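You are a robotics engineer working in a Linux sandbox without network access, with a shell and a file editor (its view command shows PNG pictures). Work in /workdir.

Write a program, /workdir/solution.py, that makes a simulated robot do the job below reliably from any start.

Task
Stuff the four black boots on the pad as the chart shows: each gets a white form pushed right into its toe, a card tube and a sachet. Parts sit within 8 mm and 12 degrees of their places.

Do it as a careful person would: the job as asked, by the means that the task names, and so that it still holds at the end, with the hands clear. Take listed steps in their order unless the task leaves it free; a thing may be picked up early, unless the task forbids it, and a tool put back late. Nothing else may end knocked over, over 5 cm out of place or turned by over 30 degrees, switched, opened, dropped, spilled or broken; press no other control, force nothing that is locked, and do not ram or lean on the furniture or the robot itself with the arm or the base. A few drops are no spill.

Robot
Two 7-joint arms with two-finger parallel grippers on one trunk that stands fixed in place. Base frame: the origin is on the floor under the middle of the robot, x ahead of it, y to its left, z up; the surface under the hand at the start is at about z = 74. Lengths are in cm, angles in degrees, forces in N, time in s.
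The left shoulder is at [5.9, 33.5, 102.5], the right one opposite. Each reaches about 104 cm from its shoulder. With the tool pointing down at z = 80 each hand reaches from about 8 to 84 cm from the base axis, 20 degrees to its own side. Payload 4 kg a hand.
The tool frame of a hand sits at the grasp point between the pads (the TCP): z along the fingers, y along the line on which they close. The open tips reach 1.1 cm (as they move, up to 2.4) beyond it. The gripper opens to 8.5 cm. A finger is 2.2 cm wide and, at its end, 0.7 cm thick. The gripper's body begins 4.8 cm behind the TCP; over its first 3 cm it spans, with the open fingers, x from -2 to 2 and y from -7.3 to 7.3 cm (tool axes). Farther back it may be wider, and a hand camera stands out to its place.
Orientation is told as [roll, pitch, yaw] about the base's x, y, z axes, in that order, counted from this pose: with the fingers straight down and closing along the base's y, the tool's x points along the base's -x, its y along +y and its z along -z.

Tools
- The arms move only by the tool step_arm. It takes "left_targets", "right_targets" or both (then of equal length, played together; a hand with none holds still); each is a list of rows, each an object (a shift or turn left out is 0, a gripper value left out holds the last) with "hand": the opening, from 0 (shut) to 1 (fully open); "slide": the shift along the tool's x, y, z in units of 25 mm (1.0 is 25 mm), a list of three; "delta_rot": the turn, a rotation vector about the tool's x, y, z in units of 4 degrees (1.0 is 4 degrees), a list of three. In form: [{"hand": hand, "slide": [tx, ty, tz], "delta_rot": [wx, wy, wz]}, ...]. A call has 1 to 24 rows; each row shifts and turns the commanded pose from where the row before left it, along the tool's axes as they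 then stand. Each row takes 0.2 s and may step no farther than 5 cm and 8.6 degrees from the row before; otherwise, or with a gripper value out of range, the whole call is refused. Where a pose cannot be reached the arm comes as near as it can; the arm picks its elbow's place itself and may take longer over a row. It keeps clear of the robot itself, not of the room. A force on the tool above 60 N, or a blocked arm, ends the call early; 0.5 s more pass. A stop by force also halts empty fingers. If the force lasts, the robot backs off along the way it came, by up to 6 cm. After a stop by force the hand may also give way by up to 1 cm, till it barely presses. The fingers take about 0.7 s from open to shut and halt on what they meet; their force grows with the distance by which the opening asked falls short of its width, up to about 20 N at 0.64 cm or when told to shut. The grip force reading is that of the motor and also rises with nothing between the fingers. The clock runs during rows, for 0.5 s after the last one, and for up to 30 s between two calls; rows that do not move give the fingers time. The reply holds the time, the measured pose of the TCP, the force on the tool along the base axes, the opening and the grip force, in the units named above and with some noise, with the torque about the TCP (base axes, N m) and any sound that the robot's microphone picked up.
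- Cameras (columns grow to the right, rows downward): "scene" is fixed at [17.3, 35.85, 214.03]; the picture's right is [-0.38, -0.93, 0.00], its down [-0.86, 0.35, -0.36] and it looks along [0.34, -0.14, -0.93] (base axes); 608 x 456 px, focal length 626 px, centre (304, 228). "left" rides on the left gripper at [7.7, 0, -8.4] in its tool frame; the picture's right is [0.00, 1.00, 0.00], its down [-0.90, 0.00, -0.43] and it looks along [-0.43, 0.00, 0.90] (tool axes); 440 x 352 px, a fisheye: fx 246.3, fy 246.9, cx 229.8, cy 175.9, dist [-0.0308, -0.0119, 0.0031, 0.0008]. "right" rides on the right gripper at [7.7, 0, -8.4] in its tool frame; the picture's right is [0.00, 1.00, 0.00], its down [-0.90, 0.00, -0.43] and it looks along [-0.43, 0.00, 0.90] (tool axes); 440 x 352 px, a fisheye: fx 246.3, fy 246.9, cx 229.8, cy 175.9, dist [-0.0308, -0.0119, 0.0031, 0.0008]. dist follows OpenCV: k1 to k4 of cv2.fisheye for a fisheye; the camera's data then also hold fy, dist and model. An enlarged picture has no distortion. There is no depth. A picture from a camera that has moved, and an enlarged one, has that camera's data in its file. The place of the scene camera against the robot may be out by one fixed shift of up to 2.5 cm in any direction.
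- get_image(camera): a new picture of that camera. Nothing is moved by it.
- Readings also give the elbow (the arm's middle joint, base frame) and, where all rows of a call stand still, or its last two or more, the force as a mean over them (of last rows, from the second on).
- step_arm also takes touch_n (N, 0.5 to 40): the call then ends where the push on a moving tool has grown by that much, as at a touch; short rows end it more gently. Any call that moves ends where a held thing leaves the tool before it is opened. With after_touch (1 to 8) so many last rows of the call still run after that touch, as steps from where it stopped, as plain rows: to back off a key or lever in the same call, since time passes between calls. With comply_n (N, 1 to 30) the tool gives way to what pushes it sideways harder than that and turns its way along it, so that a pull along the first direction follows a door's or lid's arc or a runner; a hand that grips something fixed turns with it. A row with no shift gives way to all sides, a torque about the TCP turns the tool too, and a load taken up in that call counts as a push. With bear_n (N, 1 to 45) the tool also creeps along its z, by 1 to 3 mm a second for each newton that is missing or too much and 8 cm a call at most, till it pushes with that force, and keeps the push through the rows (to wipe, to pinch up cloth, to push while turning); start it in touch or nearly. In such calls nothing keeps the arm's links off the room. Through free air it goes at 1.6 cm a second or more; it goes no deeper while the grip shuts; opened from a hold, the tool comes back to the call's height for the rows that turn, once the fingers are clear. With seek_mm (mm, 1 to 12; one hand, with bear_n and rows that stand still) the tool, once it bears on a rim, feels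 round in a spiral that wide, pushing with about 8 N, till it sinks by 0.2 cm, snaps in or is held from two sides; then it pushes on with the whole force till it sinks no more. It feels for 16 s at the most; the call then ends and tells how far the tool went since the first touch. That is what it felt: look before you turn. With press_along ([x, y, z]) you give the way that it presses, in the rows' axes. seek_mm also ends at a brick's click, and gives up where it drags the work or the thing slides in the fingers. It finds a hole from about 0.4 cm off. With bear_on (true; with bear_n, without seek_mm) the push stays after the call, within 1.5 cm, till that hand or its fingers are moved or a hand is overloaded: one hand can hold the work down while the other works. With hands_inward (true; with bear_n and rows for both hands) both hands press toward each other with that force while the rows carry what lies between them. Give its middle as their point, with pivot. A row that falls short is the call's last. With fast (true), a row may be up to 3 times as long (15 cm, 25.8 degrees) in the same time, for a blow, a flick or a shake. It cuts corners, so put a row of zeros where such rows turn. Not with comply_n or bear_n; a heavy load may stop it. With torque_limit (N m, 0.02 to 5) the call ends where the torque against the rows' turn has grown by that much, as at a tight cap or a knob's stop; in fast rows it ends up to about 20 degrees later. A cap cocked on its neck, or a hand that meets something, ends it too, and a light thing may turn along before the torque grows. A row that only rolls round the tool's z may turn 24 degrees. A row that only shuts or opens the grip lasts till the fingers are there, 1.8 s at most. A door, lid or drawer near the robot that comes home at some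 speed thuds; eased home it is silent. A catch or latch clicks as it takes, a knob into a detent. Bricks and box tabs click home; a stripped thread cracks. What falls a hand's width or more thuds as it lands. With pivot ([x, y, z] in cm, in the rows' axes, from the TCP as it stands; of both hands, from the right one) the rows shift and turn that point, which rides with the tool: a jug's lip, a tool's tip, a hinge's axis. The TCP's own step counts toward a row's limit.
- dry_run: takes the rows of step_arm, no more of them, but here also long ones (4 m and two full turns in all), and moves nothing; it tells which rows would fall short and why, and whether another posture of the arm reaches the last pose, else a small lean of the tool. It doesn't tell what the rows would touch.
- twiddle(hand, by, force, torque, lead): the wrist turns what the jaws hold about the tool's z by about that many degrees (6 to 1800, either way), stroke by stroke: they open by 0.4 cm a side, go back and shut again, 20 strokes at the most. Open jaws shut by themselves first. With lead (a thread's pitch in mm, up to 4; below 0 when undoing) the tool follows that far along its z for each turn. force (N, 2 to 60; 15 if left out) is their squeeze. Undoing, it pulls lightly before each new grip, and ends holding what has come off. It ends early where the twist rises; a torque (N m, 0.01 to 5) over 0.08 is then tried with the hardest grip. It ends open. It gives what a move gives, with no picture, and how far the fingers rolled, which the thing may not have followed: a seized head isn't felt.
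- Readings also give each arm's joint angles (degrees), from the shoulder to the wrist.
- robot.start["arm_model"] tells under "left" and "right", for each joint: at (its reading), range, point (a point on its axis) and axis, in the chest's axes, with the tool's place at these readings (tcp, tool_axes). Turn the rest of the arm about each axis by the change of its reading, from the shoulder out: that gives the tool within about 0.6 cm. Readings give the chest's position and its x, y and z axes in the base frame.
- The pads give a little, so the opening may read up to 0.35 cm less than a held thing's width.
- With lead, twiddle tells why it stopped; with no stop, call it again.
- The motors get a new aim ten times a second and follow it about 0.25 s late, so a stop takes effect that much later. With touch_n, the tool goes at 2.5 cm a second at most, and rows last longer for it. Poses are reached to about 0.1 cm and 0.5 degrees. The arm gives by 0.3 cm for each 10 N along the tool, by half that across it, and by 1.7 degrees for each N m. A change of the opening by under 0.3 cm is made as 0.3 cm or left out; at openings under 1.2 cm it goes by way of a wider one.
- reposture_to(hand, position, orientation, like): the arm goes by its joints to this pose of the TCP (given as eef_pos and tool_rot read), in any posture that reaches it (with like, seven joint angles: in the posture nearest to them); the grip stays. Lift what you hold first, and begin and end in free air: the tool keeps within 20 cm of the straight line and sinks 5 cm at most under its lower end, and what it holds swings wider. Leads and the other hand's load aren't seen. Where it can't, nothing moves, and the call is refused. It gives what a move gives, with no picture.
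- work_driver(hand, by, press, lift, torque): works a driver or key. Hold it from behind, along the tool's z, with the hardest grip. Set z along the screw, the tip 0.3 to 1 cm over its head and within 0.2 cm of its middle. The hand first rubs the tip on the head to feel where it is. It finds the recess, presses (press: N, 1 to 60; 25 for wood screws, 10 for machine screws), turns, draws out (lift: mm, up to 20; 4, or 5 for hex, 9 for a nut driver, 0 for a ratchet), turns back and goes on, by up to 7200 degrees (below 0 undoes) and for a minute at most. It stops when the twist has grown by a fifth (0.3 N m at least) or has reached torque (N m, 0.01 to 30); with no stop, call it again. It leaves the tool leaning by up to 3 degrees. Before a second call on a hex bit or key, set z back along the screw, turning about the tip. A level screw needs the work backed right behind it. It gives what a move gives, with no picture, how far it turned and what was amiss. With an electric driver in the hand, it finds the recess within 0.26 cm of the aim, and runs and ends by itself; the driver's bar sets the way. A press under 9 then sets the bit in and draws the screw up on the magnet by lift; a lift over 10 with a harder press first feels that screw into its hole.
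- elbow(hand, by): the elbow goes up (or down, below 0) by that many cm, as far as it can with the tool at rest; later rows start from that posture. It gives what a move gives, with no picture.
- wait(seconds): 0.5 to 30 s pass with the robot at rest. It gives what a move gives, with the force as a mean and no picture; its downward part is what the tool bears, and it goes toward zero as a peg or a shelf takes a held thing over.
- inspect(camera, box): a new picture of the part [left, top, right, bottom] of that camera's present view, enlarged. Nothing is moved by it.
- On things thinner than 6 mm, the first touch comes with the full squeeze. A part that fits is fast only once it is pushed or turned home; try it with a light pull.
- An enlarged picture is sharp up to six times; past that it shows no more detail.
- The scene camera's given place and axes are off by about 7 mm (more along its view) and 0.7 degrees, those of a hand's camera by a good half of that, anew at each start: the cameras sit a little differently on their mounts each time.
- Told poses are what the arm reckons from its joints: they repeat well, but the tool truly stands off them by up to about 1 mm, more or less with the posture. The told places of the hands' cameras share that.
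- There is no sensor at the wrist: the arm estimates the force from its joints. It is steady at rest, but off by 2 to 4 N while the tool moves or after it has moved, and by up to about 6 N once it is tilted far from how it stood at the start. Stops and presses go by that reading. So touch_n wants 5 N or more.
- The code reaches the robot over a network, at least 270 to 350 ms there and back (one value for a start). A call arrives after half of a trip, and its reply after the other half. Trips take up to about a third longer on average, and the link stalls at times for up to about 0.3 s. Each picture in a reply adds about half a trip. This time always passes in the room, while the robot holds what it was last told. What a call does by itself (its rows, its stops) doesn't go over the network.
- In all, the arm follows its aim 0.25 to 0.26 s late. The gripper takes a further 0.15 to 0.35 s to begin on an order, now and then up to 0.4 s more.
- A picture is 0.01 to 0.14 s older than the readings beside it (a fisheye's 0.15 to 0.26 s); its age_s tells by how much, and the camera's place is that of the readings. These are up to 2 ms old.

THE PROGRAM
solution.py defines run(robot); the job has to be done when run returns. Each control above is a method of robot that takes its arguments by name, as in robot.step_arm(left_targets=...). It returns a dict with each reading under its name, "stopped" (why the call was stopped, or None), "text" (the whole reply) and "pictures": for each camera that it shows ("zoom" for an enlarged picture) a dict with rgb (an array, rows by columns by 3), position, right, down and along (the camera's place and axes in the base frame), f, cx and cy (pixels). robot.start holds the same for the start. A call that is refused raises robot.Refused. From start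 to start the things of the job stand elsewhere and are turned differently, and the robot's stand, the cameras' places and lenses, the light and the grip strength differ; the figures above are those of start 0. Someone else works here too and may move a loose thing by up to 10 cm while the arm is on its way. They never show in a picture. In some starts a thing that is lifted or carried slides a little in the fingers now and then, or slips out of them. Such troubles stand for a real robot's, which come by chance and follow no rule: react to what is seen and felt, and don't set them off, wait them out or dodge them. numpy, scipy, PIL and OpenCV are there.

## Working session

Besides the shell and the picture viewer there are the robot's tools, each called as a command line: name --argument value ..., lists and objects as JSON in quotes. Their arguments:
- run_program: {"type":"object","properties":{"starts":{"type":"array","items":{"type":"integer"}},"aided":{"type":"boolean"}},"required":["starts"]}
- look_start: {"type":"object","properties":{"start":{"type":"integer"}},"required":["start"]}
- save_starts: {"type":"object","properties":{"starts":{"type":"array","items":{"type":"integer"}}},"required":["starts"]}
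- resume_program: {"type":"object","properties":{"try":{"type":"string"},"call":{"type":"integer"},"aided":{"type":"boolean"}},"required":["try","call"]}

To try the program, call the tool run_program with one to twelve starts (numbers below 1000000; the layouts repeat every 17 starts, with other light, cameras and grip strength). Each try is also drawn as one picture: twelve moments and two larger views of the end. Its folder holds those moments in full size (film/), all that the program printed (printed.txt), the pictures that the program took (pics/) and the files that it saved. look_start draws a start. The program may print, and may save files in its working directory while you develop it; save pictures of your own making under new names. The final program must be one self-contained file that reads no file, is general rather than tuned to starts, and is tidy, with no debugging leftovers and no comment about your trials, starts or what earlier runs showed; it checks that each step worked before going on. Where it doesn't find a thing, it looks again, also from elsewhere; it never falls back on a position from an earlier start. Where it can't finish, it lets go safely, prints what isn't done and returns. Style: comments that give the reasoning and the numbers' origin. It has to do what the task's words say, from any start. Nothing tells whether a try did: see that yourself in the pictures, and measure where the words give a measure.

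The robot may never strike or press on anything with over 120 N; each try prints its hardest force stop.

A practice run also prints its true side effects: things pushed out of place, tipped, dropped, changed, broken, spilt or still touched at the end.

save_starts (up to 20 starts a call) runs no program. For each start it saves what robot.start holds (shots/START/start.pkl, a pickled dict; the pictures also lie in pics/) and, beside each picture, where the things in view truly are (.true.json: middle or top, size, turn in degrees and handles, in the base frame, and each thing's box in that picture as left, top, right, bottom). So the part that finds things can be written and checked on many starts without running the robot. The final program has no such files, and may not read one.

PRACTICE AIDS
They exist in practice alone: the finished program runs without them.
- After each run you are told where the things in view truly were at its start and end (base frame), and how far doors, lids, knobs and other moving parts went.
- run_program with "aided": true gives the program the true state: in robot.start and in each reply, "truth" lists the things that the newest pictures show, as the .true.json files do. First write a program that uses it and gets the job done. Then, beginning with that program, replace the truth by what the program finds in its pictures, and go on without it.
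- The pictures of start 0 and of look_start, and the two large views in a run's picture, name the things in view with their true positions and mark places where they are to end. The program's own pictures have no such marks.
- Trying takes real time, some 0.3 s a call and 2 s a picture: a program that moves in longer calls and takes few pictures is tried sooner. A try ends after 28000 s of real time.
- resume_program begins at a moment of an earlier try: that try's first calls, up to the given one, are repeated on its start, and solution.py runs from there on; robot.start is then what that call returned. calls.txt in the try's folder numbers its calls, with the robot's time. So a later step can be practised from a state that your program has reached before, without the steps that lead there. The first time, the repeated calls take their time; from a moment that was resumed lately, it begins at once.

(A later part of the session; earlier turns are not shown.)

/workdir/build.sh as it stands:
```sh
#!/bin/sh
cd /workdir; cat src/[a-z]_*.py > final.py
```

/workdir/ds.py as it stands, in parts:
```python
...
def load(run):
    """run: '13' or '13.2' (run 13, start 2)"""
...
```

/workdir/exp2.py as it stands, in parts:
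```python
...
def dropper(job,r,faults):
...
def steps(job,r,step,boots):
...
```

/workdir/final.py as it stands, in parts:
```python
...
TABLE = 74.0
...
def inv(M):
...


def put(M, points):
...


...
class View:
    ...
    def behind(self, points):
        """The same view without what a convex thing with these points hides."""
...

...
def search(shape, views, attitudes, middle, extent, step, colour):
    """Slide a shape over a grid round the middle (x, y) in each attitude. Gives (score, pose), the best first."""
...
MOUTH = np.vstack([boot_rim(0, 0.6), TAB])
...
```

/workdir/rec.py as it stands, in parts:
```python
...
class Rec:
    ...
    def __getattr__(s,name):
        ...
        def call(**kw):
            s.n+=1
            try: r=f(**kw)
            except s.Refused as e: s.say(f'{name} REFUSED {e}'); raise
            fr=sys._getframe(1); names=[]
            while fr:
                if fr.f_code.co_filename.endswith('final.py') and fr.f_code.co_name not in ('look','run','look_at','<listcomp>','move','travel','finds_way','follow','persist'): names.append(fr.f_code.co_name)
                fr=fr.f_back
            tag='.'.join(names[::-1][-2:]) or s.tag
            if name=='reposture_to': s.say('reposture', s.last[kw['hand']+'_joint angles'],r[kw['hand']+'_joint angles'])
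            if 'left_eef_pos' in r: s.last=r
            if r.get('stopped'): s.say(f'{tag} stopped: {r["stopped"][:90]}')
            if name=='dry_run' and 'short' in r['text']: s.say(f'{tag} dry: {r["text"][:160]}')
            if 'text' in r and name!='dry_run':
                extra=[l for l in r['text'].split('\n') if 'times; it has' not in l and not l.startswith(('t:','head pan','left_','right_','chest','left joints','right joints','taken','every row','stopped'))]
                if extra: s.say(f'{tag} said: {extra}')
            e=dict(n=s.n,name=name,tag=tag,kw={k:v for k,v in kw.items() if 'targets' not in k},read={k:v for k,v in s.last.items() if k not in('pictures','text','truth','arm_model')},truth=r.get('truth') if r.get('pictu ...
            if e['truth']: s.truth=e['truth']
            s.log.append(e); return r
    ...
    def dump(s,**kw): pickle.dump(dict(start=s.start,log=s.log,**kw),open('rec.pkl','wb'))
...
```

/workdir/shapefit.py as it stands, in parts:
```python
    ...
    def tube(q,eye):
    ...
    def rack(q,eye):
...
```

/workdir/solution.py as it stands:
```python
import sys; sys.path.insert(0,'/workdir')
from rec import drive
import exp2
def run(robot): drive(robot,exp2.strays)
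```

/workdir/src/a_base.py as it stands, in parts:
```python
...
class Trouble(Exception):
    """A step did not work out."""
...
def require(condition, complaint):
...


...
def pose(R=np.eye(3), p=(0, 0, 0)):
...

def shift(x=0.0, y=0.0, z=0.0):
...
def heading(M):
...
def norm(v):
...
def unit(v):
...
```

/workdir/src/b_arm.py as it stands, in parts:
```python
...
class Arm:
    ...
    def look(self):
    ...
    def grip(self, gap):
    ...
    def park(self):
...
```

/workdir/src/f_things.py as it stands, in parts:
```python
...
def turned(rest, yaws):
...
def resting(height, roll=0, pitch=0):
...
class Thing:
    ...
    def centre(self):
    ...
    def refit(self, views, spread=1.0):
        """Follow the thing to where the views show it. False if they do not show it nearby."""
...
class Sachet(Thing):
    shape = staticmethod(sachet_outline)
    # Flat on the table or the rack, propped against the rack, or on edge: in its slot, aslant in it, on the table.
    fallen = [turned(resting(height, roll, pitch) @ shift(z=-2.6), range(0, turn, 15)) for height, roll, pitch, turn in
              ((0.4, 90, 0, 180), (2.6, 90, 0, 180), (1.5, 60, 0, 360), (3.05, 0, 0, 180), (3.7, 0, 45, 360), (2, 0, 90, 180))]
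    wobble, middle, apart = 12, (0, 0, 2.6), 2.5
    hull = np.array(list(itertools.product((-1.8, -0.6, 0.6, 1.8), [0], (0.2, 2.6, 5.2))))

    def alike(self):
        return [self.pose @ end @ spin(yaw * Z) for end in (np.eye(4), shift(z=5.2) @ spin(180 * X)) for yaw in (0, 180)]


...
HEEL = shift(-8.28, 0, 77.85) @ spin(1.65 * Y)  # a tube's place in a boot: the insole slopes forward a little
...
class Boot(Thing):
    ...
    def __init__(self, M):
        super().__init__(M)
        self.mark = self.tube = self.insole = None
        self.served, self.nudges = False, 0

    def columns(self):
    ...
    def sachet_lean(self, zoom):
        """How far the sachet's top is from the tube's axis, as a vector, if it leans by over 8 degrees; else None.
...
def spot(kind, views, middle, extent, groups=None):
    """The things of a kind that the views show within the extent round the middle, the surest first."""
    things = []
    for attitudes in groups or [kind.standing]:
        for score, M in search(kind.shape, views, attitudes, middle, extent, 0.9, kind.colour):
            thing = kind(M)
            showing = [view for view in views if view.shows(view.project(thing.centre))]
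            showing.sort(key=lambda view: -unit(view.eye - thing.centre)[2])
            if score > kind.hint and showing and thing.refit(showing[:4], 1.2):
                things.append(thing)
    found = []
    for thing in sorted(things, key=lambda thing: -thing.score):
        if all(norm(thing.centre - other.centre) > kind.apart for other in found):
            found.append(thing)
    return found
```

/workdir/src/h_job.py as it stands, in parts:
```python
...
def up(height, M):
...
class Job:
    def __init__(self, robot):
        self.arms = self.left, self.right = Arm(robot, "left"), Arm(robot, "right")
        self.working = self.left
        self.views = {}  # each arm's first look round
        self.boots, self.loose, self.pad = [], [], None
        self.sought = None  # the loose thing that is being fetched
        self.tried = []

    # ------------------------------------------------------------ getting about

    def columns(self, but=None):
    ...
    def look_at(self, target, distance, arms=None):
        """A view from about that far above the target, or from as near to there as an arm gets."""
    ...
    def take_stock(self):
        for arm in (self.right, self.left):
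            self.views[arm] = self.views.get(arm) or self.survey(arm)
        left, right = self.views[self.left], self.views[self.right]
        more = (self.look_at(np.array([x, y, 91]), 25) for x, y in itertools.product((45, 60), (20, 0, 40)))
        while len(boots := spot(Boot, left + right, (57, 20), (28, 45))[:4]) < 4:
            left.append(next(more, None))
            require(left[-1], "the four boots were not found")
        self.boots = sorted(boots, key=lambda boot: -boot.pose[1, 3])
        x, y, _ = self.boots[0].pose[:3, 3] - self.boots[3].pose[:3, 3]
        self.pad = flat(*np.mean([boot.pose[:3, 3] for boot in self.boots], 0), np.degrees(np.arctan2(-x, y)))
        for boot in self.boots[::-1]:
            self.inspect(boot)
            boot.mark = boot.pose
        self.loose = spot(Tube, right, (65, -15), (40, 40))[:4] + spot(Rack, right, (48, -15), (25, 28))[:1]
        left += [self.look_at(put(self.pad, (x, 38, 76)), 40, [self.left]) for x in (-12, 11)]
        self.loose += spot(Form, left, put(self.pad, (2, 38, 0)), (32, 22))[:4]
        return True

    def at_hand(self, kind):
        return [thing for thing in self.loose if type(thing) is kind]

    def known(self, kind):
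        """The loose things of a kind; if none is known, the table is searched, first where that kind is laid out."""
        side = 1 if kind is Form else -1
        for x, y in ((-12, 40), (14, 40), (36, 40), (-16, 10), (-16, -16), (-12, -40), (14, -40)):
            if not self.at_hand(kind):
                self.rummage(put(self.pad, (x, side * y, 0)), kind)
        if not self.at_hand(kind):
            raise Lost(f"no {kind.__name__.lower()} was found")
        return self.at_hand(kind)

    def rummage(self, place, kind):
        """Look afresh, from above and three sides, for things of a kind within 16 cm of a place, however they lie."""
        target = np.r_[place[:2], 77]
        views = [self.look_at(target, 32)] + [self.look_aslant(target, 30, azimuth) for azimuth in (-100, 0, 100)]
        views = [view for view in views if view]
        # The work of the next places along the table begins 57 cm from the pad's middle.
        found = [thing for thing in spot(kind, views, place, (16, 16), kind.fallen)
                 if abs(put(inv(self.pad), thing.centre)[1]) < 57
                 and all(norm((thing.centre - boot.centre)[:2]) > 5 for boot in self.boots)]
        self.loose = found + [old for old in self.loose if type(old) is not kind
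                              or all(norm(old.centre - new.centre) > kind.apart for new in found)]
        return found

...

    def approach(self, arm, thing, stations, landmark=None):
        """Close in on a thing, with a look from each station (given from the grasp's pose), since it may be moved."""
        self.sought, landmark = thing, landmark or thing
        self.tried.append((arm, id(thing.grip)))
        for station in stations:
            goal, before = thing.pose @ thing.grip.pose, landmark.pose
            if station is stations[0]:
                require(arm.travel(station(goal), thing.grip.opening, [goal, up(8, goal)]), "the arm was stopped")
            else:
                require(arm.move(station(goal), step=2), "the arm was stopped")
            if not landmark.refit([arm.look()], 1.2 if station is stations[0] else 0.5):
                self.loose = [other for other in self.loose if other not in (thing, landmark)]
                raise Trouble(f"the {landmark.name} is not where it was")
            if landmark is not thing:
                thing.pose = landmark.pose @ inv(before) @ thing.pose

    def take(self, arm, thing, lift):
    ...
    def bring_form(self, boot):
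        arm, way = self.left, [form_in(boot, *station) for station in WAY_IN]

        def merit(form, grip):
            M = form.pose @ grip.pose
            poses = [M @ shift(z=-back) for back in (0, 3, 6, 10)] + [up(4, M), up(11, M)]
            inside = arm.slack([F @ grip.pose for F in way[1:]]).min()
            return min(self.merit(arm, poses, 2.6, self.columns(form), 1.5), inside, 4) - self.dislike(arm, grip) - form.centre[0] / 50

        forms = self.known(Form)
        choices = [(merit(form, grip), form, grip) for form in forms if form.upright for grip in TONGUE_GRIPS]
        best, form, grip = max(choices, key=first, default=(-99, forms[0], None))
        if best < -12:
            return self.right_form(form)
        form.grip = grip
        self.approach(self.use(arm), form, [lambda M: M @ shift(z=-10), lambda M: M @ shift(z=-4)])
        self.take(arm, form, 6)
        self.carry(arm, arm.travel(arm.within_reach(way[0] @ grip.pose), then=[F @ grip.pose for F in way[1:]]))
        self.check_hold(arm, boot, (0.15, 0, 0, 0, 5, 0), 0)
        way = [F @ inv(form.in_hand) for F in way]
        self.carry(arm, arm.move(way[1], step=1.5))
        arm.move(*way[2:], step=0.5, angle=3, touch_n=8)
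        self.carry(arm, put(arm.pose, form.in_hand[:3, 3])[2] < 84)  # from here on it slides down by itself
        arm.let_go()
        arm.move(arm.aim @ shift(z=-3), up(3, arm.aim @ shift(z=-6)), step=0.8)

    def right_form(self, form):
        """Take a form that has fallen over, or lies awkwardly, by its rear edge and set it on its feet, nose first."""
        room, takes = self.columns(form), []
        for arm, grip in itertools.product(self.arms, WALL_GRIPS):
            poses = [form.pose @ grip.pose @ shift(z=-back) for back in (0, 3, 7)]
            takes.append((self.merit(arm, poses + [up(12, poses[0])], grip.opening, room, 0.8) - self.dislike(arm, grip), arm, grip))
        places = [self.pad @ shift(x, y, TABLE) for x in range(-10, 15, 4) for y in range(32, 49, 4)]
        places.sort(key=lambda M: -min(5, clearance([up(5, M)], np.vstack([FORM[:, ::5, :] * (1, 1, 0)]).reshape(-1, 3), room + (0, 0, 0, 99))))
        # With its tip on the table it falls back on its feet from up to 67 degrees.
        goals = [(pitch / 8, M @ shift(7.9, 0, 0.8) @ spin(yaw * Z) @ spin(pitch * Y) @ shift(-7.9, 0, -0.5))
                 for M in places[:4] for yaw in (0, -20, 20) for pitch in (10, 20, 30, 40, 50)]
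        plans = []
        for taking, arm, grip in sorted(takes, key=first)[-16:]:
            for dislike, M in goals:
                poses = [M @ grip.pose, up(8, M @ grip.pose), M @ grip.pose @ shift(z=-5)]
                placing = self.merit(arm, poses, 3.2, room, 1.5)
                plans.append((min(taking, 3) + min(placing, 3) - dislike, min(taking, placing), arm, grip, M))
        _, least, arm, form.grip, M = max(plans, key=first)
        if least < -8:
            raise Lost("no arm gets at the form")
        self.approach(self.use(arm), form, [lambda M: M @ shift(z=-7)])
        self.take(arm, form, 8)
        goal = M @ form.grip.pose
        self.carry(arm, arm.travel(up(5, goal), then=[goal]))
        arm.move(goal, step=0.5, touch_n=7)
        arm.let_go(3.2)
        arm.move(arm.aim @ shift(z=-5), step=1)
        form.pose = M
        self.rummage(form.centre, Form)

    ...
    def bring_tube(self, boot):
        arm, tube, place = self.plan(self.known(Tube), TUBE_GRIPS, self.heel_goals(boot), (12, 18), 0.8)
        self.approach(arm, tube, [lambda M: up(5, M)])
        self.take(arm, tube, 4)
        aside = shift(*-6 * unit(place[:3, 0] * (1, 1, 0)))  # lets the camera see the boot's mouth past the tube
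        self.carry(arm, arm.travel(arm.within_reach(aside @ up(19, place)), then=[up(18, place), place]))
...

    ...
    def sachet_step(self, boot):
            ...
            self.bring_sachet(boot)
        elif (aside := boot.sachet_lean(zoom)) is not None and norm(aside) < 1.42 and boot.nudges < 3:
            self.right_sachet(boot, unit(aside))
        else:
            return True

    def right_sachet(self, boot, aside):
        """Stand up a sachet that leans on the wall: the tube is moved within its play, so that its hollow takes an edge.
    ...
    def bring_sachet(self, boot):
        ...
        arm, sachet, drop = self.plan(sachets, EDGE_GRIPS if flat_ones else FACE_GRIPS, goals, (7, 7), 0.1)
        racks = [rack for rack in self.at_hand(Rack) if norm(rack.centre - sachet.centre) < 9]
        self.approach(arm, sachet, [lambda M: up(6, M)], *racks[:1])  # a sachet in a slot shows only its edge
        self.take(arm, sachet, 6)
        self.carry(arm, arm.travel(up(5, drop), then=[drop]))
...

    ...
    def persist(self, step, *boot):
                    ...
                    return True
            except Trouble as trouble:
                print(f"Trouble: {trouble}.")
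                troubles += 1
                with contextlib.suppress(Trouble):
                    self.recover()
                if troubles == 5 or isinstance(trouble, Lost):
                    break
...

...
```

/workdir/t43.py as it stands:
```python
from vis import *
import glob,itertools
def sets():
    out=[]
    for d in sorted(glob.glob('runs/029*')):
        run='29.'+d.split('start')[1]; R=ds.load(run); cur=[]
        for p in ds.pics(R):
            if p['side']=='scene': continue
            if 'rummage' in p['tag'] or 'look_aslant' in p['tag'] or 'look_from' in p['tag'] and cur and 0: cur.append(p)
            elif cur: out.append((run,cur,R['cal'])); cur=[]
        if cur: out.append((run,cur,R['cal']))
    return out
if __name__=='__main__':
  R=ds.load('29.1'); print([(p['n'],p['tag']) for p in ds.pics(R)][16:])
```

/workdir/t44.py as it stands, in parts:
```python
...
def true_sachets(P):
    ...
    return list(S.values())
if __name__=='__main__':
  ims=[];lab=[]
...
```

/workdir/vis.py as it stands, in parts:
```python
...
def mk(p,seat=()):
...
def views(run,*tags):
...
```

View /workdir/v/a.png

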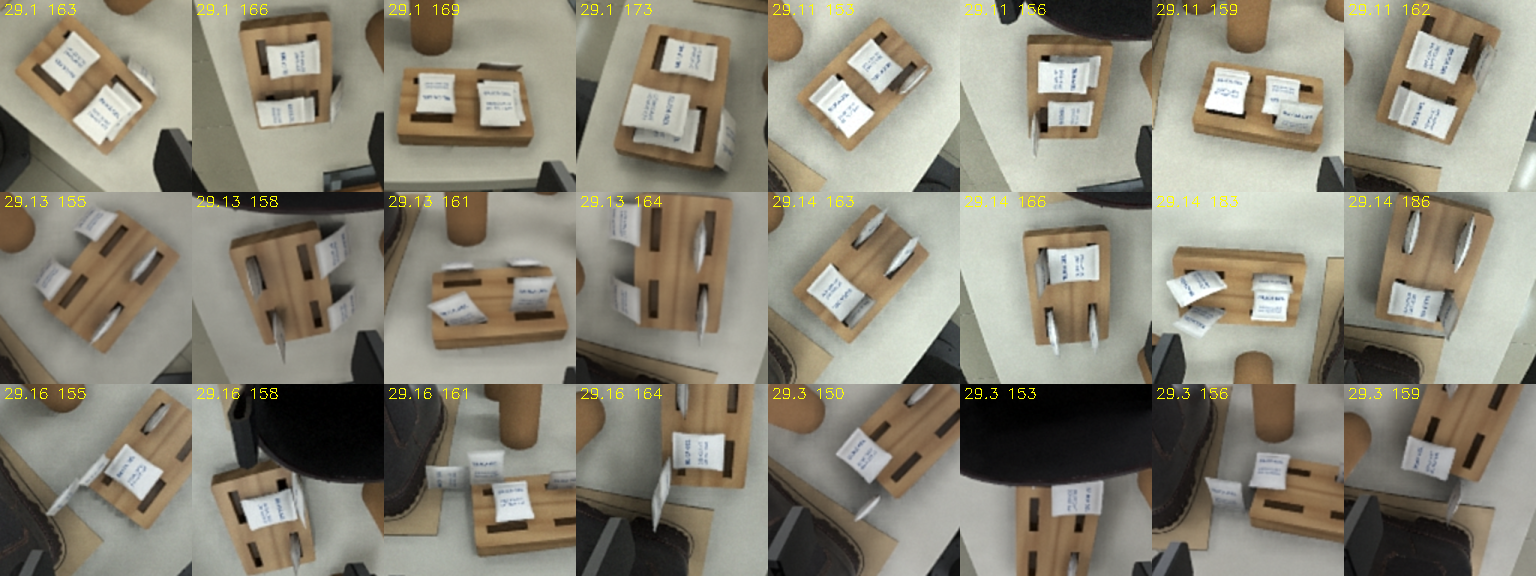

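```bash
cd /workdir; python - <<'E'
def sub(f,a,b):
    s=open(f).read(); assert s.count(a)==1,(f,a,s.count(a)); open(f,'w').write(s.replace(a,b))
sub('src/f_things.py','''    # Flat on the table or the rack, propped against the rack, or on edge: in its slot, aslant in it, on the table.
    fallen = [turned(resting(height, roll, pitch) @ shift(z=-2.6), range(0, turn, 15)) for height, roll, pitch, turn in
              ((0.4, 90, 0, 180), (2.6, 90, 0, 180), (1.5, 60, 0, 360), (3.05, 0, 0, 180), (3.7, 0, 45, 360), (2, 0, 90, 180))]
''','''    # The height of its middle, roll and pitch: flat on the table or the rack; propped against the rack; upright in a
    # slot or on the rack; aslant in a slot; on a long edge, on the table or the rack.
    fallen = [turned(resting(height, roll, pitch) @ shift(z=-2.6), range(0, 360 if (roll + pitch) % 90 else 180, 15))
              for height, roll, pitch in ((0.4, 90, 0), (2.6, 90, 0), (1.8, 55, 0), (2.9, 0, 0), (4.8, 0, 0),
                                          (3.6, 0, 30), (3.4, 0, 60), (2.1, 0, 90), (4.2, 0, 90))]
''')
E
./build.sh; cat > t45.py <<'E'
from vis import *
from t43 import sets
from t44 import true_sachets
import sys,time,multiprocessing as mp
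def cands(a):
    run,P,cal=a; V=[mk(p,cal[p['side']]) for p in P]; S=true_sachets(P); c=np.mean([t['centre'] for t in S],0); out=[]; t0=time.process_time()
    for g,att in enumerate(Sachet.fallen):
        for score,M in search(Sachet.shape,V,att,c,(16,16),0.9,Sachet.colour)[:5]:
            s=Sachet(M); s.sure=0; c0=s.centre; s.refit(V,1.2); out.append((g,score,c0,s.pose,s.score))
    return out,time.process_time()-t0
if __name__=='__main__':
    A=sets()
    with mp.Pool(2) as pool: O=pool.map(cands,A)
    pickle.dump(O,open('cands.pkl','wb'))
    for (run,P,cal),(out,t) in zip(A,O):
        S=true_sachets(P); keep=[]
        for g,sc,c0,M,m in sorted(out,key=lambda o:-o[4]):
            c=put(M,(0,0,2.6))
            if all(norm(c-k[0])>2 for k in keep): keep.append((c,g,sc,m,min(norm(c-t['centre']) for t in S),c[2]-c0[2]))
        print(run,P[0]['n'],len(P),f'{t:.0f}s',' '.join(f"[g{g} {sc:.2f} {m:.2f} e{e:.1f}]" for c,g,sc,m,e,dz in keep[:6]))
E
time python t45.py
```

```text
29.1 80 4 34s [g5 0.73 0.71 e0.1] [g8 0.45 0.68 e0.3] [g3 0.77 0.64 e0.2] [g7 0.49 0.54 e7.2] [g0 0.46 0.49 e5.0] [g0 0.47 0.46 e4.9]
29.1 111 4 34s [g1 0.93 0.81 e0.2] [g5 0.62 0.70 e0.2] [g5 0.75 0.69 e0.1] [g7 0.60 0.51 e3.1] [g8 0.58 0.50 e2.1] [g7 0.52 0.46 e5.1]
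29.1 140 4 35s [g2 0.89 0.83 e0.2] [g1 0.89 0.77 e0.2] [g0 0.54 0.54 e7.0] [g2 0.52 0.50 e6.7] [g7 0.52 0.47 e5.2] [g8 0.54 0.40 e2.0]
29.1 163 4 32s [g1 0.96 0.80 e0.2] [g1 0.85 0.68 e0.2] [g0 0.74 0.55 e1.4] [g8 0.58 0.42 e4.8] [g2 0.44 0.41 e2.7] [g4 0.68 0.40 e2.3]
29.11 80 4 34s [g1 0.94 0.83 e3.5] [g5 0.62 0.70 e0.2] [g5 0.75 0.64 e0.1] [g7 0.64 0.51 e5.8] [g7 0.45 0.45 e12.5] [g0 0.51 0.41 e15.8]
29.11 105 4 35s [g2 0.89 0.84 e4.9] [g5 0.76 0.69 e0.1] [g5 0.61 0.67 e0.2] [g5 0.74 0.64 e0.1] [g7 0.55 0.47 e12.7] [g6 0.56 0.45 e11.8]
29.11 130 4 32s [g1 0.94 0.84 e4.9] [g1 0.95 0.83 e0.1] [g7 0.66 0.54 e5.9] [g7 0.58 0.50 e1.2] [g6 0.69 0.49 e3.1] [g6 0.60 0.47 e9.5]
29.11 153 4 32s [g2 0.90 0.83 e4.9] [g1 0.88 0.77 e0.1] [g4 0.45 0.68 e0.1] [g0 0.68 0.59 e1.1] [g8 0.71 0.49 e2.5] [g6 0.39 0.47 e11.5]
29.13 80 4 33s [g5 0.57 0.69 e0.3] [g5 0.73 0.66 e0.3] [g2 0.87 0.65 e8.1] [g5 0.83 0.64 e0.1] [g8 0.74 0.45 e12.0] [g2 0.57 0.39 e12.7]
29.13 101 4 32s [g5 0.80 0.69 e0.2] [g5 0.76 0.64 e0.2] [g2 0.83 0.62 e8.2] [g3 0.60 0.59 e0.2] [g2 0.66 0.43 e2.4] [g7 0.58 0.40 e6.3]
29.13 130 4 32s [g5 0.58 0.70 e0.1] [g2 0.91 0.66 e8.2] [g5 0.58 0.64 e0.1] [g2 0.80 0.64 e0.1] [g6 0.65 0.42 e10.6] [g8 0.48 0.42 e2.6]
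29.13 155 4 32s [g5 0.50 0.72 e0.1] [g5 0.57 0.69 e0.2] [g2 0.81 0.65 e0.2] [g2 0.92 0.63 e8.2] [g7 0.56 0.47 e2.7] [g8 0.54 0.47 e3.4]
29.14 79 4 32s [g5 0.81 0.69 e5.1] [g5 0.72 0.68 e0.2] [g5 0.60 0.66 e0.3] [g3 0.60 0.63 e0.2] [g2 0.67 0.52 e2.5] [g7 0.57 0.49 e9.5]
29.14 106 4 31s [g8 0.70 0.80 e0.1] [g5 0.65 0.73 e0.2] [g5 0.64 0.68 e4.3] [g5 0.73 0.66 e0.2] [g2 0.54 0.44 e2.9] [g7 0.49 0.43 e11.1]
29.14 133 4 31s [g0 0.83 0.79 e0.1] [g6 0.78 0.79 e0.2] [g5 0.59 0.73 e4.5] [g2 0.44 0.47 e6.4] [g6 0.70 0.45 e1.2] [g0 0.47 0.45 e5.6]
29.14 163 4 32s [g1 0.91 0.73 e0.3] [g5 0.72 0.64 e4.7] [g6 0.47 0.63 e0.6] [g8 0.70 0.50 e2.5] [g6 0.43 0.46 e12.5] [g2 0.46 0.44 e6.8]
29.16 79 4 31s [g5 0.62 0.67 e0.3] [g3 0.91 0.65 e0.3] [g5 0.63 0.61 e0.2] [g8 0.54 0.53 e5.8] [g0 0.61 0.50 e5.7] [g2 0.55 0.41 e2.4]
29.16 101 4 31s [g1 0.83 0.60 e1.2] [g5 0.63 0.60 e6.7] [g7 0.56 0.48 e10.1] [g8 0.80 0.47 e18.7] [g0 0.53 0.47 e6.6] [g2 0.59 0.46 e19.8]
29.16 122 4 30s [g1 0.93 0.74 e0.0] [g8 0.44 0.55 e5.9] [g7 0.74 0.48 e2.2] [g3 0.50 0.44 e0.4] [g1 0.43 0.43 e5.5] [g6 0.42 0.43 e7.1]
29.16 155 4 31s [g1 0.96 0.82 e0.1] [g5 0.70 0.71 e6.3] [g7 0.58 0.63 e0.2] [g4 0.54 0.62 e0.1] [g8 0.58 0.49 e2.1] [g7 0.44 0.48 e7.1]
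29.3 81 4 33s [g5 0.68 0.67 e0.3] [g5 0.76 0.66 e0.4] [g5 0.73 0.65 e4.8] [g5 0.67 0.62 e0.5] [g8 0.56 0.48 e12.7] [g0 0.56 0.48 e15.4]
29.3 102 4 30s [g5 0.63 0.68 e0.9] [g5 0.84 0.65 e0.1] [g5 0.67 0.65 e7.4] [g7 0.51 0.49 e11.5] [g4 0.67 0.49 e7.5] [g5 0.53 0.48 e13.8]
29.3 123 4 30s [g5 0.71 0.68 e8.7] [g2 0.53 0.64 e15.0] [g5 0.78 0.62 e0.2] [g2 0.54 0.44 e9.8] [g2 0.59 0.43 e2.1] [g6 0.50 0.41 e0.8]
29.3 150 4 31s [g1 0.97 0.82 e0.1] [g5 0.71 0.70 e9.5] [g3 0.50 0.51 e0.3] [g7 0.59 0.51 e10.2] [g8 0.59 0.49 e2.3] [g2 0.51 0.45 e9.8]
real	6m33.773s
user	12m37.823s
sys	0m15.466s
```

```bash
cd /workdir; cat > t46.py <<'E'
from vis import *
from t43 import sets
from t44 import true_sachets
A=sets(); O=pickle.load(open('cands.pkl','rb')); seen=set()
for (run,P,cal),(out,t) in zip(A,O):
    S=true_sachets(P); line=''
    for t in S:
        if (run,tuple(t['centre'])) in seen: continue
        seen.add((run,tuple(t['centre'])))
        near=sorted([o for o in out if norm(put(o[3],(0,0,2.6))-t['centre'])<1.5],key=lambda o:-o[4])
        d=lambda o:f"g{o[0]} {o[4]:.2f} dz{put(o[3],(0,0,2.6))[2]-t['centre'][2]:.1f} t{np.degrees(np.arccos(abs(o[3][2,2]))):.0f} n{np.degrees(np.arcsin(abs(o[3][2,1]))):.0f} y{(heading(o[3])-t['yaw']+90)%180-90:.0f}"
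        if t['tilt'] or t['centre'][2]!=77.1 or len(seen)%5==0: print(run,P[0]['n'],t['centre'][2],t['tilt'],'|',' | '.join(d(o) for o in near[:3]))
E
python t46.py
```

```text
29.1 111 76.6 90 | g1 0.81 dz-0.2 t88 n88 y-0 | g2 0.81 dz-0.2 t88 n88 y0 | g0 0.79 dz-0.3 t87 n86 y1
29.1 140 77.1 13 | 
29.1 140 76.6 90 | g2 0.83 dz-0.1 t87 n87 y1 | g1 0.83 dz-0.1 t87 n87 y1 | g0 0.83 dz-0.1 t87 n87 y1
29.1 163 77.5 90 | g1 0.68 dz-0.2 t87 n87 y0 | g7 0.46 dz-1.4 t88 n4 y62 | g3 0.43 dz-0.6 t0 n0 y-2
29.11 80 77.1 0 | g5 0.70 dz0.2 t1 n1 y-0 | g3 0.63 dz-0.2 t0 n0 y-1 | g8 0.56 dz0.6 t88 n2 y-49
29.11 80 77.1 7 | 
29.11 105 78.8 0 | g5 0.67 dz-0.2 t2 n2 y-0 | g4 0.66 dz0.0 t0 n0 y-0 | g6 0.55 dz-0.8 t84 n3 y-22
29.11 130 77.1 13 | g7 0.50 dz-0.6 t83 n15 y66
29.11 130 76.6 90 | g1 0.83 dz-0.0 t90 n89 y-0 | g0 0.70 dz-0.4 t90 n76 y-0 | g2 0.63 dz-0.8 t49 n49 y-1
29.11 153 77.5 90 | g1 0.77 dz-0.1 t86 n86 y-0 | g2 0.60 dz-1.2 t58 n58 y-1 | g5 0.55 dz-0.5 t17 n4 y-5
29.11 153 76.6 90 | g0 0.59 dz-1.1 t67 n67 y1 | g7 0.51 dz-0.3 t85 n8 y-55 | g3 0.48 dz0.3 t0 n0 y2
29.13 80 77.1 0 | g5 0.66 dz0.3 t4 n4 y-1 | g3 0.62 dz-0.2 t0 n0 y2 | g8 0.58 dz0.5 t85 n2 y-23
29.13 101 78.8 0 | g5 0.69 dz0.1 t3 n3 y2 | g4 0.61 dz0.0 t0 n0 y3 | g6 0.52 dz-1.0 t85 n2 y-25
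29.13 130 75.9 132 | g2 0.64 dz0.0 t48 n48 y-1 | g0 0.46 dz-0.4 t77 n71 y2 | g1 0.44 dz-0.2 t75 n74 y1
29.13 155 77.7 27 | g5 0.72 dz-0.0 t27 n3 y-3 | g7 0.61 dz-0.7 t88 n6 y72 | g6 0.60 dz-0.8 t86 n8 y59
29.13 155 75.8 128 | g2 0.65 dz-0.0 t47 n47 y-2 | g0 0.52 dz-0.3 t78 n75 y2 | g1 0.51 dz0.3 t68 n64 y2
29.14 106 78.0 64 | g8 0.80 dz0.0 t65 n20 y-2 | g6 0.80 dz0.0 t65 n20 y-2 | g7 0.55 dz-0.4 t87 n18 y-64
29.14 133 77.1 13 | g6 0.45 dz-0.6 t74 n14 y42
29.14 133 78.0 64 | g6 0.79 dz0.1 t64 n16 y1 | g8 0.76 dz-0.0 t66 n15 y2 | g5 0.74 dz-0.6 t30 n13 y35
29.14 133 76.6 90 | g0 0.79 dz0.1 t90 n86 y-0 | g1 0.79 dz0.1 t90 n86 y-0 | g2 0.79 dz0.1 t90 n86 y-0
29.14 163 77.1 13 | 
29.14 163 77.6 54 | g6 0.63 dz-0.6 t38 n4 y12 | g8 0.59 dz0.3 t68 n9 y-10 | g5 0.57 dz0.0 t39 n4 y8
29.14 163 76.6 90 | g1 0.73 dz0.2 t89 n89 y-0 | g2 0.56 dz-0.9 t58 n57 y-1 | g0 0.54 dz-1.1 t82 n80 y-1
29.16 101 77.1 4 | 
29.16 101 77.5 64 | g1 0.60 dz-0.6 t65 n65 y1 | g2 0.56 dz-1.0 t43 n43 y-1 | g7 0.42 dz-1.1 t86 n13 y-75
29.16 101 77.1 13 | g6 0.41 dz0.7 t85 n22 y67 | g5 0.39 dz-0.6 t80 n6 y25
29.16 122 77.1 13 | g3 0.44 dz-0.2 t0 n0 y5 | g8 0.41 dz0.9 t89 n5 y76
29.16 122 76.6 90 | g1 0.74 dz0.0 t90 n89 y0 | g2 0.74 dz-0.0 t90 n89 y0 | g8 0.43 dz0.6 t79 n14 y-46
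29.16 122 78.8 0 | g5 0.43 dz-0.9 t64 n3 y-8
29.16 155 76.3 83 | g7 0.63 dz-0.1 t83 n0 y2 | g8 0.62 dz-0.1 t83 n1 y-5 | g2 0.34 dz-0.3 t73 n72 y52
29.16 155 76.6 90 | g1 0.82 dz0.0 t88 n88 y0 | g0 0.82 dz0.0 t88 n88 y0 | g2 0.82 dz0.0 t88 n88 y0
29.16 155 78.8 0 | g4 0.62 dz0.0 tnan n0 y2 | g8 0.55 dz-0.8 t87 n1 y17 | g5 0.52 dz-1.1 t13 n10 y-9
29.3 81 77.1 0 | g5 0.62 dz0.4 t12 n7 y5 | g6 0.57 dz0.1 t46 n4 y5 | g7 0.56 dz-0.5 t87 n13 y-75
29.3 123 76.6 0 | g6 0.41 dz0.7 t89 n1 y-47 | g5 0.39 dz0.1 t14 n1 y2
29.3 150 76.6 90 | g1 0.82 dz-0.1 t88 n86 y-0 | g2 0.82 dz-0.1 t88 n86 y-0 | g5 0.54 dz-0.2 t3 n2 y1/workdir/t46.py:11: RuntimeWarning: invalid value encountered in arccos
  d=lambda o:f"g{o[0]} {o[4]:.2f} dz{put(o[3],(0,0,2.6))[2]-t['centre'][2]:.1f} t{np.degrees(np.arccos(abs(o[3][2,2]))):.0f} n{np.degrees(np.arcsin(abs(o[3][2,1]))):.0f} y{(heading(o[3])-t['yaw']+90)%180-90:.0f}"
```

```bash
cd /workdir; python - <<'E'
def sub(f,a,b):
    s=open(f).read(); assert s.count(a)==1,(f,a,s.count(a)); open(f,'w').write(s.replace(a,b))
J='src/h_job.py'
sub('src/f_things.py','''    # The height of its middle, roll and pitch: flat on the table or the rack; propped against the rack; upright in a
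    # slot or on the rack; aslant in a slot; on a long edge, on the table or the rack.
''','''    # The height of its middle, roll and pitch: flat on the table or the rack; propped against the rack; upright in a
    # slot or on the rack; aslant in a slot; on a long edge, on the table or the rack.
''')
sub('src/f_things.py','''    hull = np.array(list(itertools.product((-1.8, -0.6, 0.6, 1.8), [0], (0.2, 2.6, 5.2))))
''','''    hull = np.array(list(itertools.product((-1.8, -0.6, 0.6, 1.8), [0], (0.2, 2.6, 5.2))))
    hint, sure = 0.44, 0.55
''')
sub('src/f_things.py','''        self.served, self.nudges = False, 0
''','''        self.served, self.nudges, self.flaw = False, 0, None
''')
sub('src/f_things.py','''            if score > kind.hint and showing and thing.refit(showing[:4], 1.2):
''','''            if score > kind.hint and showing and thing.refit(showing[:4], 1.2) and thing.centre[2] > TABLE:
''')
sub(J,'''        more = (self.look_at(np.array([x, y, 91]), 25) for x, y in itertools.product((45, 60), (20, 0, 40)))
        while len(boots := spot(Boot, left + right, (57, 20), (28, 45))[:4]) < 4:
            left.append(next(more, None))
            require(left[-1], "the four boots were not found")
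''','''        elsewhere = list(itertools.product((45, 60), (20, 0, 40), [91]))
        while len(boots := spot(Boot, left + right, (57, 20), (28, 45))[:4]) < 4:
            require(elsewhere, "the four boots were not found")
            left.append(self.look_at(np.array(elsewhere.pop(0)), 25))
''')
sub(J,'''        self.loose += spot(Form, left, put(self.pad, (2, 38, 0)), (32, 22))[:4]
        return True
''','''        self.loose += spot(Form, left, put(self.pad, (2, 38, 0)), (32, 22))[:4]
        for kind in (Form, Tube):  # one that is overlooked could be knocked over
            self.known(kind, 4)
        return True
''')
sub(J,'''    def known(self, kind):
        """The loose things of a kind; if none is known, the table is searched, first where that kind is laid out."""''',
'''    def known(self, kind, count=1):
        """The loose things of a kind. For too few the table is searched, first where that kind is laid out."""''')
sub(J,'''            if not self.at_hand(kind):
                self.rummage(put''','''            if len(self.at_hand(kind)) < count:
                self.rummage(put''')
sub(J,'''        views = [view for view in views if view]
''','''        views = [view for view in views if view]
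        for boot, i in itertools.product(self.boots, range(len(views))):
            if norm(boot.centre - views[i].eye) < norm(target - views[i].eye) - 5:
                views[i] = views[i].behind(put(boot.pose, MOUTH[:, 0]))
''')
sub(J,'''    def approach(self, arm, thing, stations, landmark=None):
        """Close in on a thing, with a look from each station (given from the grasp's pose), since it may be moved."""
        self.sought, landmark = thing, landmark or thing
''','''    def approach(self, arm, thing, stations, landmark):
        """Close in on a thing by stations (given from the grasp's pose), following a landmark, since it may be moved."""
        self.sought = thing
''')
sub(J,'''            goal, before = thing.pose @ thing.grip.pose, landmark.pose
''','''            goal = thing.pose @ thing.grip.pose
''')
sub(J,'''            if not landmark.refit([arm.look()], 1.2 if station is stations[0] else 0.5):
                self.loose = [other for other in self.loose if other not in (thing, landmark)]
                raise Trouble(f"the {landmark.name} is not where it was")
            if landmark is not thing:
                thing.pose = landmark.pose @ inv(before) @ thing.pose
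''','''            if landmark:
                beside = inv(landmark.pose) @ thing.pose
                if not landmark.refit([arm.look()], 1.2 if station is stations[0] else 0.5):
                    self.loose = [other for other in self.loose if other not in (thing, landmark)]
                    raise Trouble(f"the {landmark.name} is not where it was")
                thing.pose = landmark.pose @ beside
''')
sub(J,"lambda M: M @ shift(z=-4)])","lambda M: M @ shift(z=-4)], form)")
sub(J,"[lambda M: M @ shift(z=-7)])","[lambda M: M @ shift(z=-7)], form)")
sub(J,"self.approach(arm, tube, [lambda M: up(5, M)])","self.approach(arm, tube, [lambda M: up(5, M)], tube)")
sub(J,'''        racks = [rack for rack in self.at_hand(Rack) if norm(rack.centre - sachet.centre) < 9]
        self.approach(arm, sachet, [lambda M: up(6, M)], *racks[:1])  # a sachet in a slot shows only its edge
''','''        # On the way to its faces the camera sees only a sachet's edge, so the rack is the landmark.
        racks = [rack for rack in self.at_hand(Rack) if norm(rack.centre - sachet.centre) < 7]
        self.approach(arm, sachet, [lambda M: up(6, M)], sachet if flat_ones else racks[0] if racks else None)
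''')
sub(J,'''        elif (aside := boot.sachet_lean(zoom)) is not None and norm(aside) < 1.42 and boot.nudges < 3:
            self.right_sachet(boot, unit(aside))
        else:
            return True
''','''        elif (aside := boot.sachet_lean(zoom)) is not None and norm(aside) < 1.48 and boot.nudges < 4:
            self.right_sachet(boot, unit(aside))
        else:
            high = boot.tube.pose[2, 3] > HEEL[2, 3] + 0.6
            boot.flaw = "its tube stands high" if high else None if aside is None else "its sachet leans"
            return True
''')
sub(J,'''            except Trouble as trouble:
                print(f"Trouble: {trouble}.")
                troubles += 1
                with contextlib.suppress(Trouble):''','''            except self.mishaps as trouble:
                print(f"Trouble: {trouble}.")
                troubles += 1
                with contextlib.suppress(*self.mishaps):''')
sub(J,'''        with contextlib.suppress(Trouble):
            self.working.park()
''','''        undone += [f"boot {self.boots.index(boot) + 1} from the left, {boot.flaw}" for boot in boots if boot.flaw]
        with contextlib.suppress(*self.mishaps):
            self.working.park()
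''')
sub(J,'''        self.tried = []

''','''        self.tried = []
        self.mishaps = Trouble, robot.Refused

''')
sub('rec.py',"'follow','persist')","'follow','persist','look_from','look_aslant')")
E
./build.sh; cat >> exp2.py <<'E'
def allfaults(job,r):
    dropper(job,r,dict(form=[(8,0,0),(14,20,0),(12,35,0)],tube=[(8,18,0),(12,20,0)],sachet=[(4,0,1),(8,5,0.4),(3,10,4)]))
    job.take_stock()
    steps(job,r,job.form_step,job.boots); steps(job,r,job.tube_step,job.boots); steps(job,r,job.sachet_step,job.boots[::-1])
E
sed -i 's/exp2.strays/exp2.allfaults/' solution.py
```

```text
(no output)
```

run_program --starts '[4,7,9,12]' --aided true

```text
start 4: the program ran to its end; ended at 2355 s after 924 calls; force stops 0; side effects: stuff form on the floor; picture: runs/030_start4/film.png
truly, at the start (base frame, cm): marked boot pad middle [48.4, 22.3, 74.2], turned -89.0 degrees; left black boot middle [48.1, 40.4, 84.2], turned 1.0 degrees; right black boot middle [48.3, 29.3, 84.2], turned 1.0 degrees; left black boot middle [48.4, 15.2, 84.2], turned 1.0 degrees; right black boot middle [48.6, 4.1, 84.2], turned 1.0 degrees; white shoe form middle [34.6, 53.0, 78.9], turned 3.0 degrees; card tube middle [51.8, -14.0, 82.0], turned -74.0 degrees; silica gel sachet middle [29.6, -11.7, 77.1], turned -78.0 degrees; white shoe form middle [36.8, 63.8, 78.9], turned -9.0 degrees; card tube middle [54.9, -26.0, 82.0], turned 41.0 degrees; silica gel sachet middle [31.0, -18.8, 77.1], turned -78.0 degrees; white shoe form middle [55.4, 53.1, 78.9], turned -2.0 degrees; card tube middle [60.2, -8.5, 82.0], turned 77.0 degrees; silica gel sachet middle [34.4, -10.7, 77.1], turned -78.0 degrees; white shoe form middle [67.6, 63.1, 78.9], turned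 -1.0 degrees; card tube middle [73.5, -14.4, 82.0], turned -43.0 degrees
truly, at the end (base frame, cm): marked boot pad middle [48.5, 22.2, 74.2], turned -89.0 degrees; left black boot middle [48.1, 40.4, 84.2], turned 1.0 degrees; right black boot middle [48.3, 29.3, 84.2], turned 1.0 degrees; left black boot middle [48.5, 15.2, 84.2], turned 1.0 degrees; right black boot middle [50.0, 3.5, 84.2], turned 0.0 degrees; white shoe form middle [17.7, 34.9, 1.1], turned 173.0 degrees; card tube middle [40.2, 29.0, 85.7], turned -46.0 degrees; silica gel sachet middle [42.3, 3.3, 80.3], turned 180.0 degrees; white shoe form middle [52.1, 40.5, 81.4], turned 0.0 degrees; card tube middle [42.0, 3.5, 85.7], turned 45.0 degrees; silica gel sachet middle [40.6, 14.4, 80.3], turned -178.0 degrees; white shoe form middle [52.2, 29.2, 81.4], turned 3.0 degrees; card tube middle [40.3, 40.4, 85.7], turned 43.0 degrees; silica gel sachet middle [39.0, -9.6, 74.4], turned -81.0 degrees; white shoe form middle [52.3, 15.3, 81.4], turned 0.0 degrees; card tube middle [40.7, 15.2, 85.7], turned -43.0 degrees
[77] Trouble: the form slipped out.
[136] Trouble: the form slipped out.
[196] Trouble: the form slipped out.
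[373] Trouble: no form was found.
[389] Trouble: the tube slipped out.
[443] Trouble: the tube slipped out.
[537] Trouble: the sachet slipped out.
[598] Trouble: the sachet slipped out.
[651] Trouble: the hand met something.
[682] Trouble: the sachet slipped out.
[707] Trouble: the sachet is not where it was.
[732] Trouble: the sachet is not where it was.
[758] Trouble: the hand met something.
[783] Trouble: the sachet is not where it was.
[808] Trouble: the sachet is not where it was.
[834] Trouble: the sachet is not between the fingers.
[871] Trouble: the sachet is not where it was.
[895] Trouble: the arm was stopped.
cpu 648 calls 924 t 2323.5

start 7: the program ran to its end; ended at 2602 s after 1121 calls; force stops 0; side effects: stuff form on the floor; picture: runs/030_start7/film.png
truly, at the start (base frame, cm): marked boot pad middle [59.5, 17.1, 74.2], turned -90.0 degrees; left black boot middle [59.3, 35.3, 84.2], turned 0.0 degrees; right black boot middle [59.4, 24.1, 84.2], turned 0.0 degrees; left black boot middle [59.5, 10.1, 84.2], turned 0.0 degrees; right black boot middle [59.6, -1.1, 84.2], turned 0.0 degrees; white shoe form middle [51.3, 48.3, 78.9], turned 1.0 degrees; card tube middle [72.6, -15.3, 82.0], turned -163.0 degrees; silica gel sachet middle [48.0, -18.3, 77.1], turned -76.0 degrees; white shoe form middle [52.1, 58.5, 78.9], turned -7.0 degrees; card tube middle [63.0, -28.2, 82.0], turned -94.0 degrees; silica gel sachet middle [49.8, -25.2, 77.1], turned -76.0 degrees; white shoe form middle [71.7, 47.2, 78.9], turned 0.0 degrees; card tube middle [83.2, -11.9, 82.0], turned 82.0 degrees; silica gel sachet middle [52.8, -17.0, 77.1], turned -76.0 degrees; white shoe form middle [72.8, 61.0, 78.9], turned 6.0 degrees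; card tube middle [82.4, -20.7, 82.0], turned -158.0 degrees
truly, at the end (base frame, cm): marked boot pad middle [59.6, 17.2, 74.2], turned -90.0 degrees; left black boot middle [59.4, 35.5, 84.2], turned -1.0 degrees; right black boot middle [59.5, 24.4, 84.2], turned -1.0 degrees; left black boot middle [59.6, 10.3, 84.2], turned -1.0 degrees; right black boot middle [59.4, -0.8, 84.2], turned -2.0 degrees; white shoe form middle [6.7, 29.1, 1.6], turned -8.0 degrees; card tube middle [54.5, -1.2, 85.6], turned 91.0 degrees; white shoe form middle [63.5, 35.3, 81.4], turned -1.0 degrees; card tube middle [51.5, 35.7, 85.7], turned -110.0 degrees; white shoe form middle [63.5, 10.3, 81.4], turned -2.0 degrees; card tube middle [51.6, 24.7, 85.7], turned 114.0 degrees; silica gel sachet middle [59.4, -16.4, 74.4], turned -79.0 degrees; white shoe form middle [63.3, 24.1, 81.4], turned 0.0 degrees; card tube middle [51.7, 10.6, 85.7], turned 171.0 degrees; silica gel sachet middle [53.4, -25.9, 78.2], turned 43.0 degrees; right sole middle [62.4, -49.1, 76.7], turned 0.0 degrees
[77] Trouble: the form slipped out.
[136] Trouble: the form slipped out.
[197] Trouble: the form slipped out.
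[338] Trouble: no form was found.
[353] Trouble: the tube slipped out.
[415] Trouble: the tube slipped out.
[515] Trouble: the arm was stopped.
[626] Trouble: no tube was found.
[733] Trouble: no tube was found.
[752] Trouble: the sachet slipped out.
[808] Trouble: the arm was stopped.
[847] Trouble: the sachet slipped out.
[878] Trouble: the sachet is not between the fingers.
[949] Trouble: the sachet slipped out.
[983] Trouble: the sachet is not between the fingers.
[1020] Trouble: the tube is not where it was.
[1059] Trouble: the tube is not where it was.
[1101] Trouble: the tube is not where it was.
cpu 495 calls 1121 t 2577.4

start 9: the program ran to its end; ended at 2256 s after 909 calls; force stops 0; side effects: stuff form on the floor; picture: runs/030_start9/film.png
truly, at the start (base frame, cm): marked boot pad middle [53.9, 21.8, 74.2], turned -87.0 degrees; left black boot middle [52.9, 39.9, 84.2], turned 3.0 degrees; right black boot middle [53.5, 28.8, 84.2], turned 3.0 degrees; left black boot middle [54.1, 14.8, 84.2], turned 3.0 degrees; right black boot middle [54.6, 3.6, 84.2], turned 3.0 degrees; white shoe form middle [46.7, 53.0, 78.9], turned -1.0 degrees; card tube middle [66.6, -11.9, 82.0], turned -79.0 degrees; silica gel sachet middle [42.0, -13.1, 77.1], turned -60.0 degrees; white shoe form middle [46.1, 67.1, 78.9], turned 2.0 degrees; card tube middle [63.4, -23.3, 82.0], turned 99.0 degrees; silica gel sachet middle [45.5, -19.3, 77.1], turned -60.0 degrees; white shoe form middle [68.4, 53.7, 78.9], turned 1.0 degrees; card tube middle [77.6, -4.5, 82.0], turned 178.0 degrees; silica gel sachet middle [46.3, -10.6, 77.1], turned -60.0 degrees; white shoe form middle [66.4, 68.1, 78.9], turned 24.0 degrees; card tube middle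 [81.2, -13.4, 82.0], turned -50.0 degrees
truly, at the end (base frame, cm): marked boot pad middle [53.9, 21.8, 74.2], turned -87.0 degrees; left black boot middle [53.0, 40.2, 84.2], turned 1.0 degrees; right black boot middle [53.5, 29.0, 84.2], turned 1.0 degrees; left black boot middle [54.1, 14.8, 84.2], turned 3.0 degrees; right black boot middle [54.6, 3.6, 84.2], turned 3.0 degrees; white shoe form middle [57.0, 40.3, 81.4], turned 0.0 degrees; card tube middle [45.0, 40.2, 85.7], turned -107.0 degrees; white shoe form middle [21.4, 69.1, 1.1], turned -173.0 degrees; card tube middle [46.2, 14.5, 85.7], turned 103.0 degrees; silica gel sachet middle [45.3, 40.5, 80.3], turned -1.0 degrees; white shoe form middle [57.3, 28.9, 81.4], turned 2.0 degrees; card tube middle [45.5, 28.6, 85.7], turned -139.0 degrees; white shoe form middle [68.6, 53.7, 75.3], turned 76.0 degrees; card tube middle [46.7, 3.1, 85.7], turned -73.0 degrees; silica gel sachet middle [54.0, -14.8, 74.4], turned -61.0 degrees; left sole middle [57.4, -55.9, 76.7], turned 0.0 degrees
[77] Trouble: the form slipped out.
[137] Trouble: the form slipped out.
[230] Trouble: the form slipped out.
[254] Trouble: the form is not between the fingers.
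[280] Trouble: the form is not between the fingers.
[306] Trouble: the form is not between the fingers.
[330] Trouble: the form is not between the fingers.
[355] Trouble: the form is not between the fingers.
[380] Trouble: the form is not between the fingers.
[402] Trouble: the form is not between the fingers.
[425] Trouble: the form is not between the fingers.
[450] Trouble: the form is not between the fingers.
[478] Trouble: the tube slipped out.
[529] Trouble: the tube slipped out.
[629] Trouble: the sachet slipped out.
[679] Trouble: the sachet slipped out.
[737] Trouble: the sachet slipped out.
[763] Trouble: the hand met something.
[785] Trouble: the sachet is not between the fingers.
[823] Trouble: the sachet is not between the fingers.
[854] Trouble: the hand met something.
cpu 505 calls 909 t 2254.5

start 12: the program ran to its end; ended at 1769 s after 721 calls; force stops 0; side effects: stuff form on the floor; picture: runs/030_start12/film.png
truly, at the start (base frame, cm): marked boot pad middle [46.1, 12.3, 74.2], turned -90.0 degrees; left black boot middle [46.0, 30.5, 84.2], turned 0.0 degrees; right black boot middle [46.0, 19.3, 84.2], turned 0.0 degrees; left black boot middle [46.0, 5.3, 84.2], turned 0.0 degrees; right black boot middle [46.1, -5.9, 84.2], turned 0.0 degrees; white shoe form middle [37.4, 42.6, 78.9], turned 1.0 degrees; card tube middle [58.8, -21.5, 82.0], turned -115.0 degrees; silica gel sachet middle [35.0, -19.7, 77.1], turned -99.0 degrees; white shoe form middle [35.8, 54.9, 78.9], turned -16.0 degrees; card tube middle [48.9, -27.8, 82.0], turned -29.0 degrees; silica gel sachet middle [33.8, -26.8, 77.1], turned -99.0 degrees; white shoe form middle [55.4, 43.0, 78.9], turned 3.0 degrees; card tube middle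 [74.2, -15.1, 82.0], turned 80.0 degrees; silica gel sachet middle [39.9, -20.5, 77.1], turned -99.0 degrees; white shoe form middle [60.1, 55.6, 78.9], turned -8.0 degrees; card tube middle [55.2, -37.5, 82.0], turned -30.0 degrees
truly, at the end (base frame, cm): marked boot pad middle [46.1, 12.3, 74.2], turned -90.0 degrees; left black boot middle [46.0, 30.5, 84.2], turned 0.0 degrees; right black boot middle [46.2, 19.3, 84.2], turned 0.0 degrees; left black boot middle [46.1, 5.3, 84.2], turned 0.0 degrees; right black boot middle [46.1, -5.9, 84.2], turned 0.0 degrees; white shoe form middle [50.0, 19.1, 81.4], turned 1.0 degrees; card tube middle [38.1, -6.2, 85.7], turned 120.0 degrees; silica gel sachet middle [38.3, -6.1, 80.3], turned 0.0 degrees; white shoe form middle [-3.9, 53.1, 1.1], turned 151.0 degrees; card tube middle [38.1, 19.1, 85.7], turned 15.0 degrees; silica gel sachet middle [38.5, 5.1, 80.3], turned -179.0 degrees; white shoe form middle [50.1, 5.3, 81.4], turned -2.0 degrees; card tube middle [38.2, 30.5, 85.7], turned 109.0 degrees; silica gel sachet middle [44.4, -21.2, 74.4], turned -100.0 degrees; white shoe form middle [49.9, 30.6, 81.4], turned -1.0 degrees; card tube middle [38.2, 5.3, 85.7], turned -35.0 degrees
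[80] Trouble: the form slipped out.
[139] Trouble: the form slipped out.
[205] Trouble: the form slipped out.
[302] Trouble: no arm gets at the form.
[315] Trouble: the tube slipped out.
[366] Trouble: the tube slipped out.
[458] Trouble: the sachet slipped out.
[513] Trouble: the sachet slipped out.
[562] Trouble: the sachet slipped out.
[591] Trouble: the hand met something.
[654] Trouble: the sachet is not where it was.
[685] Trouble: the hand met something.
[714] Trouble: no arm gets at the sachet.
[719] Trouble: no arm gets at the sachet.
cpu 403 calls 721 t 1768.2
```

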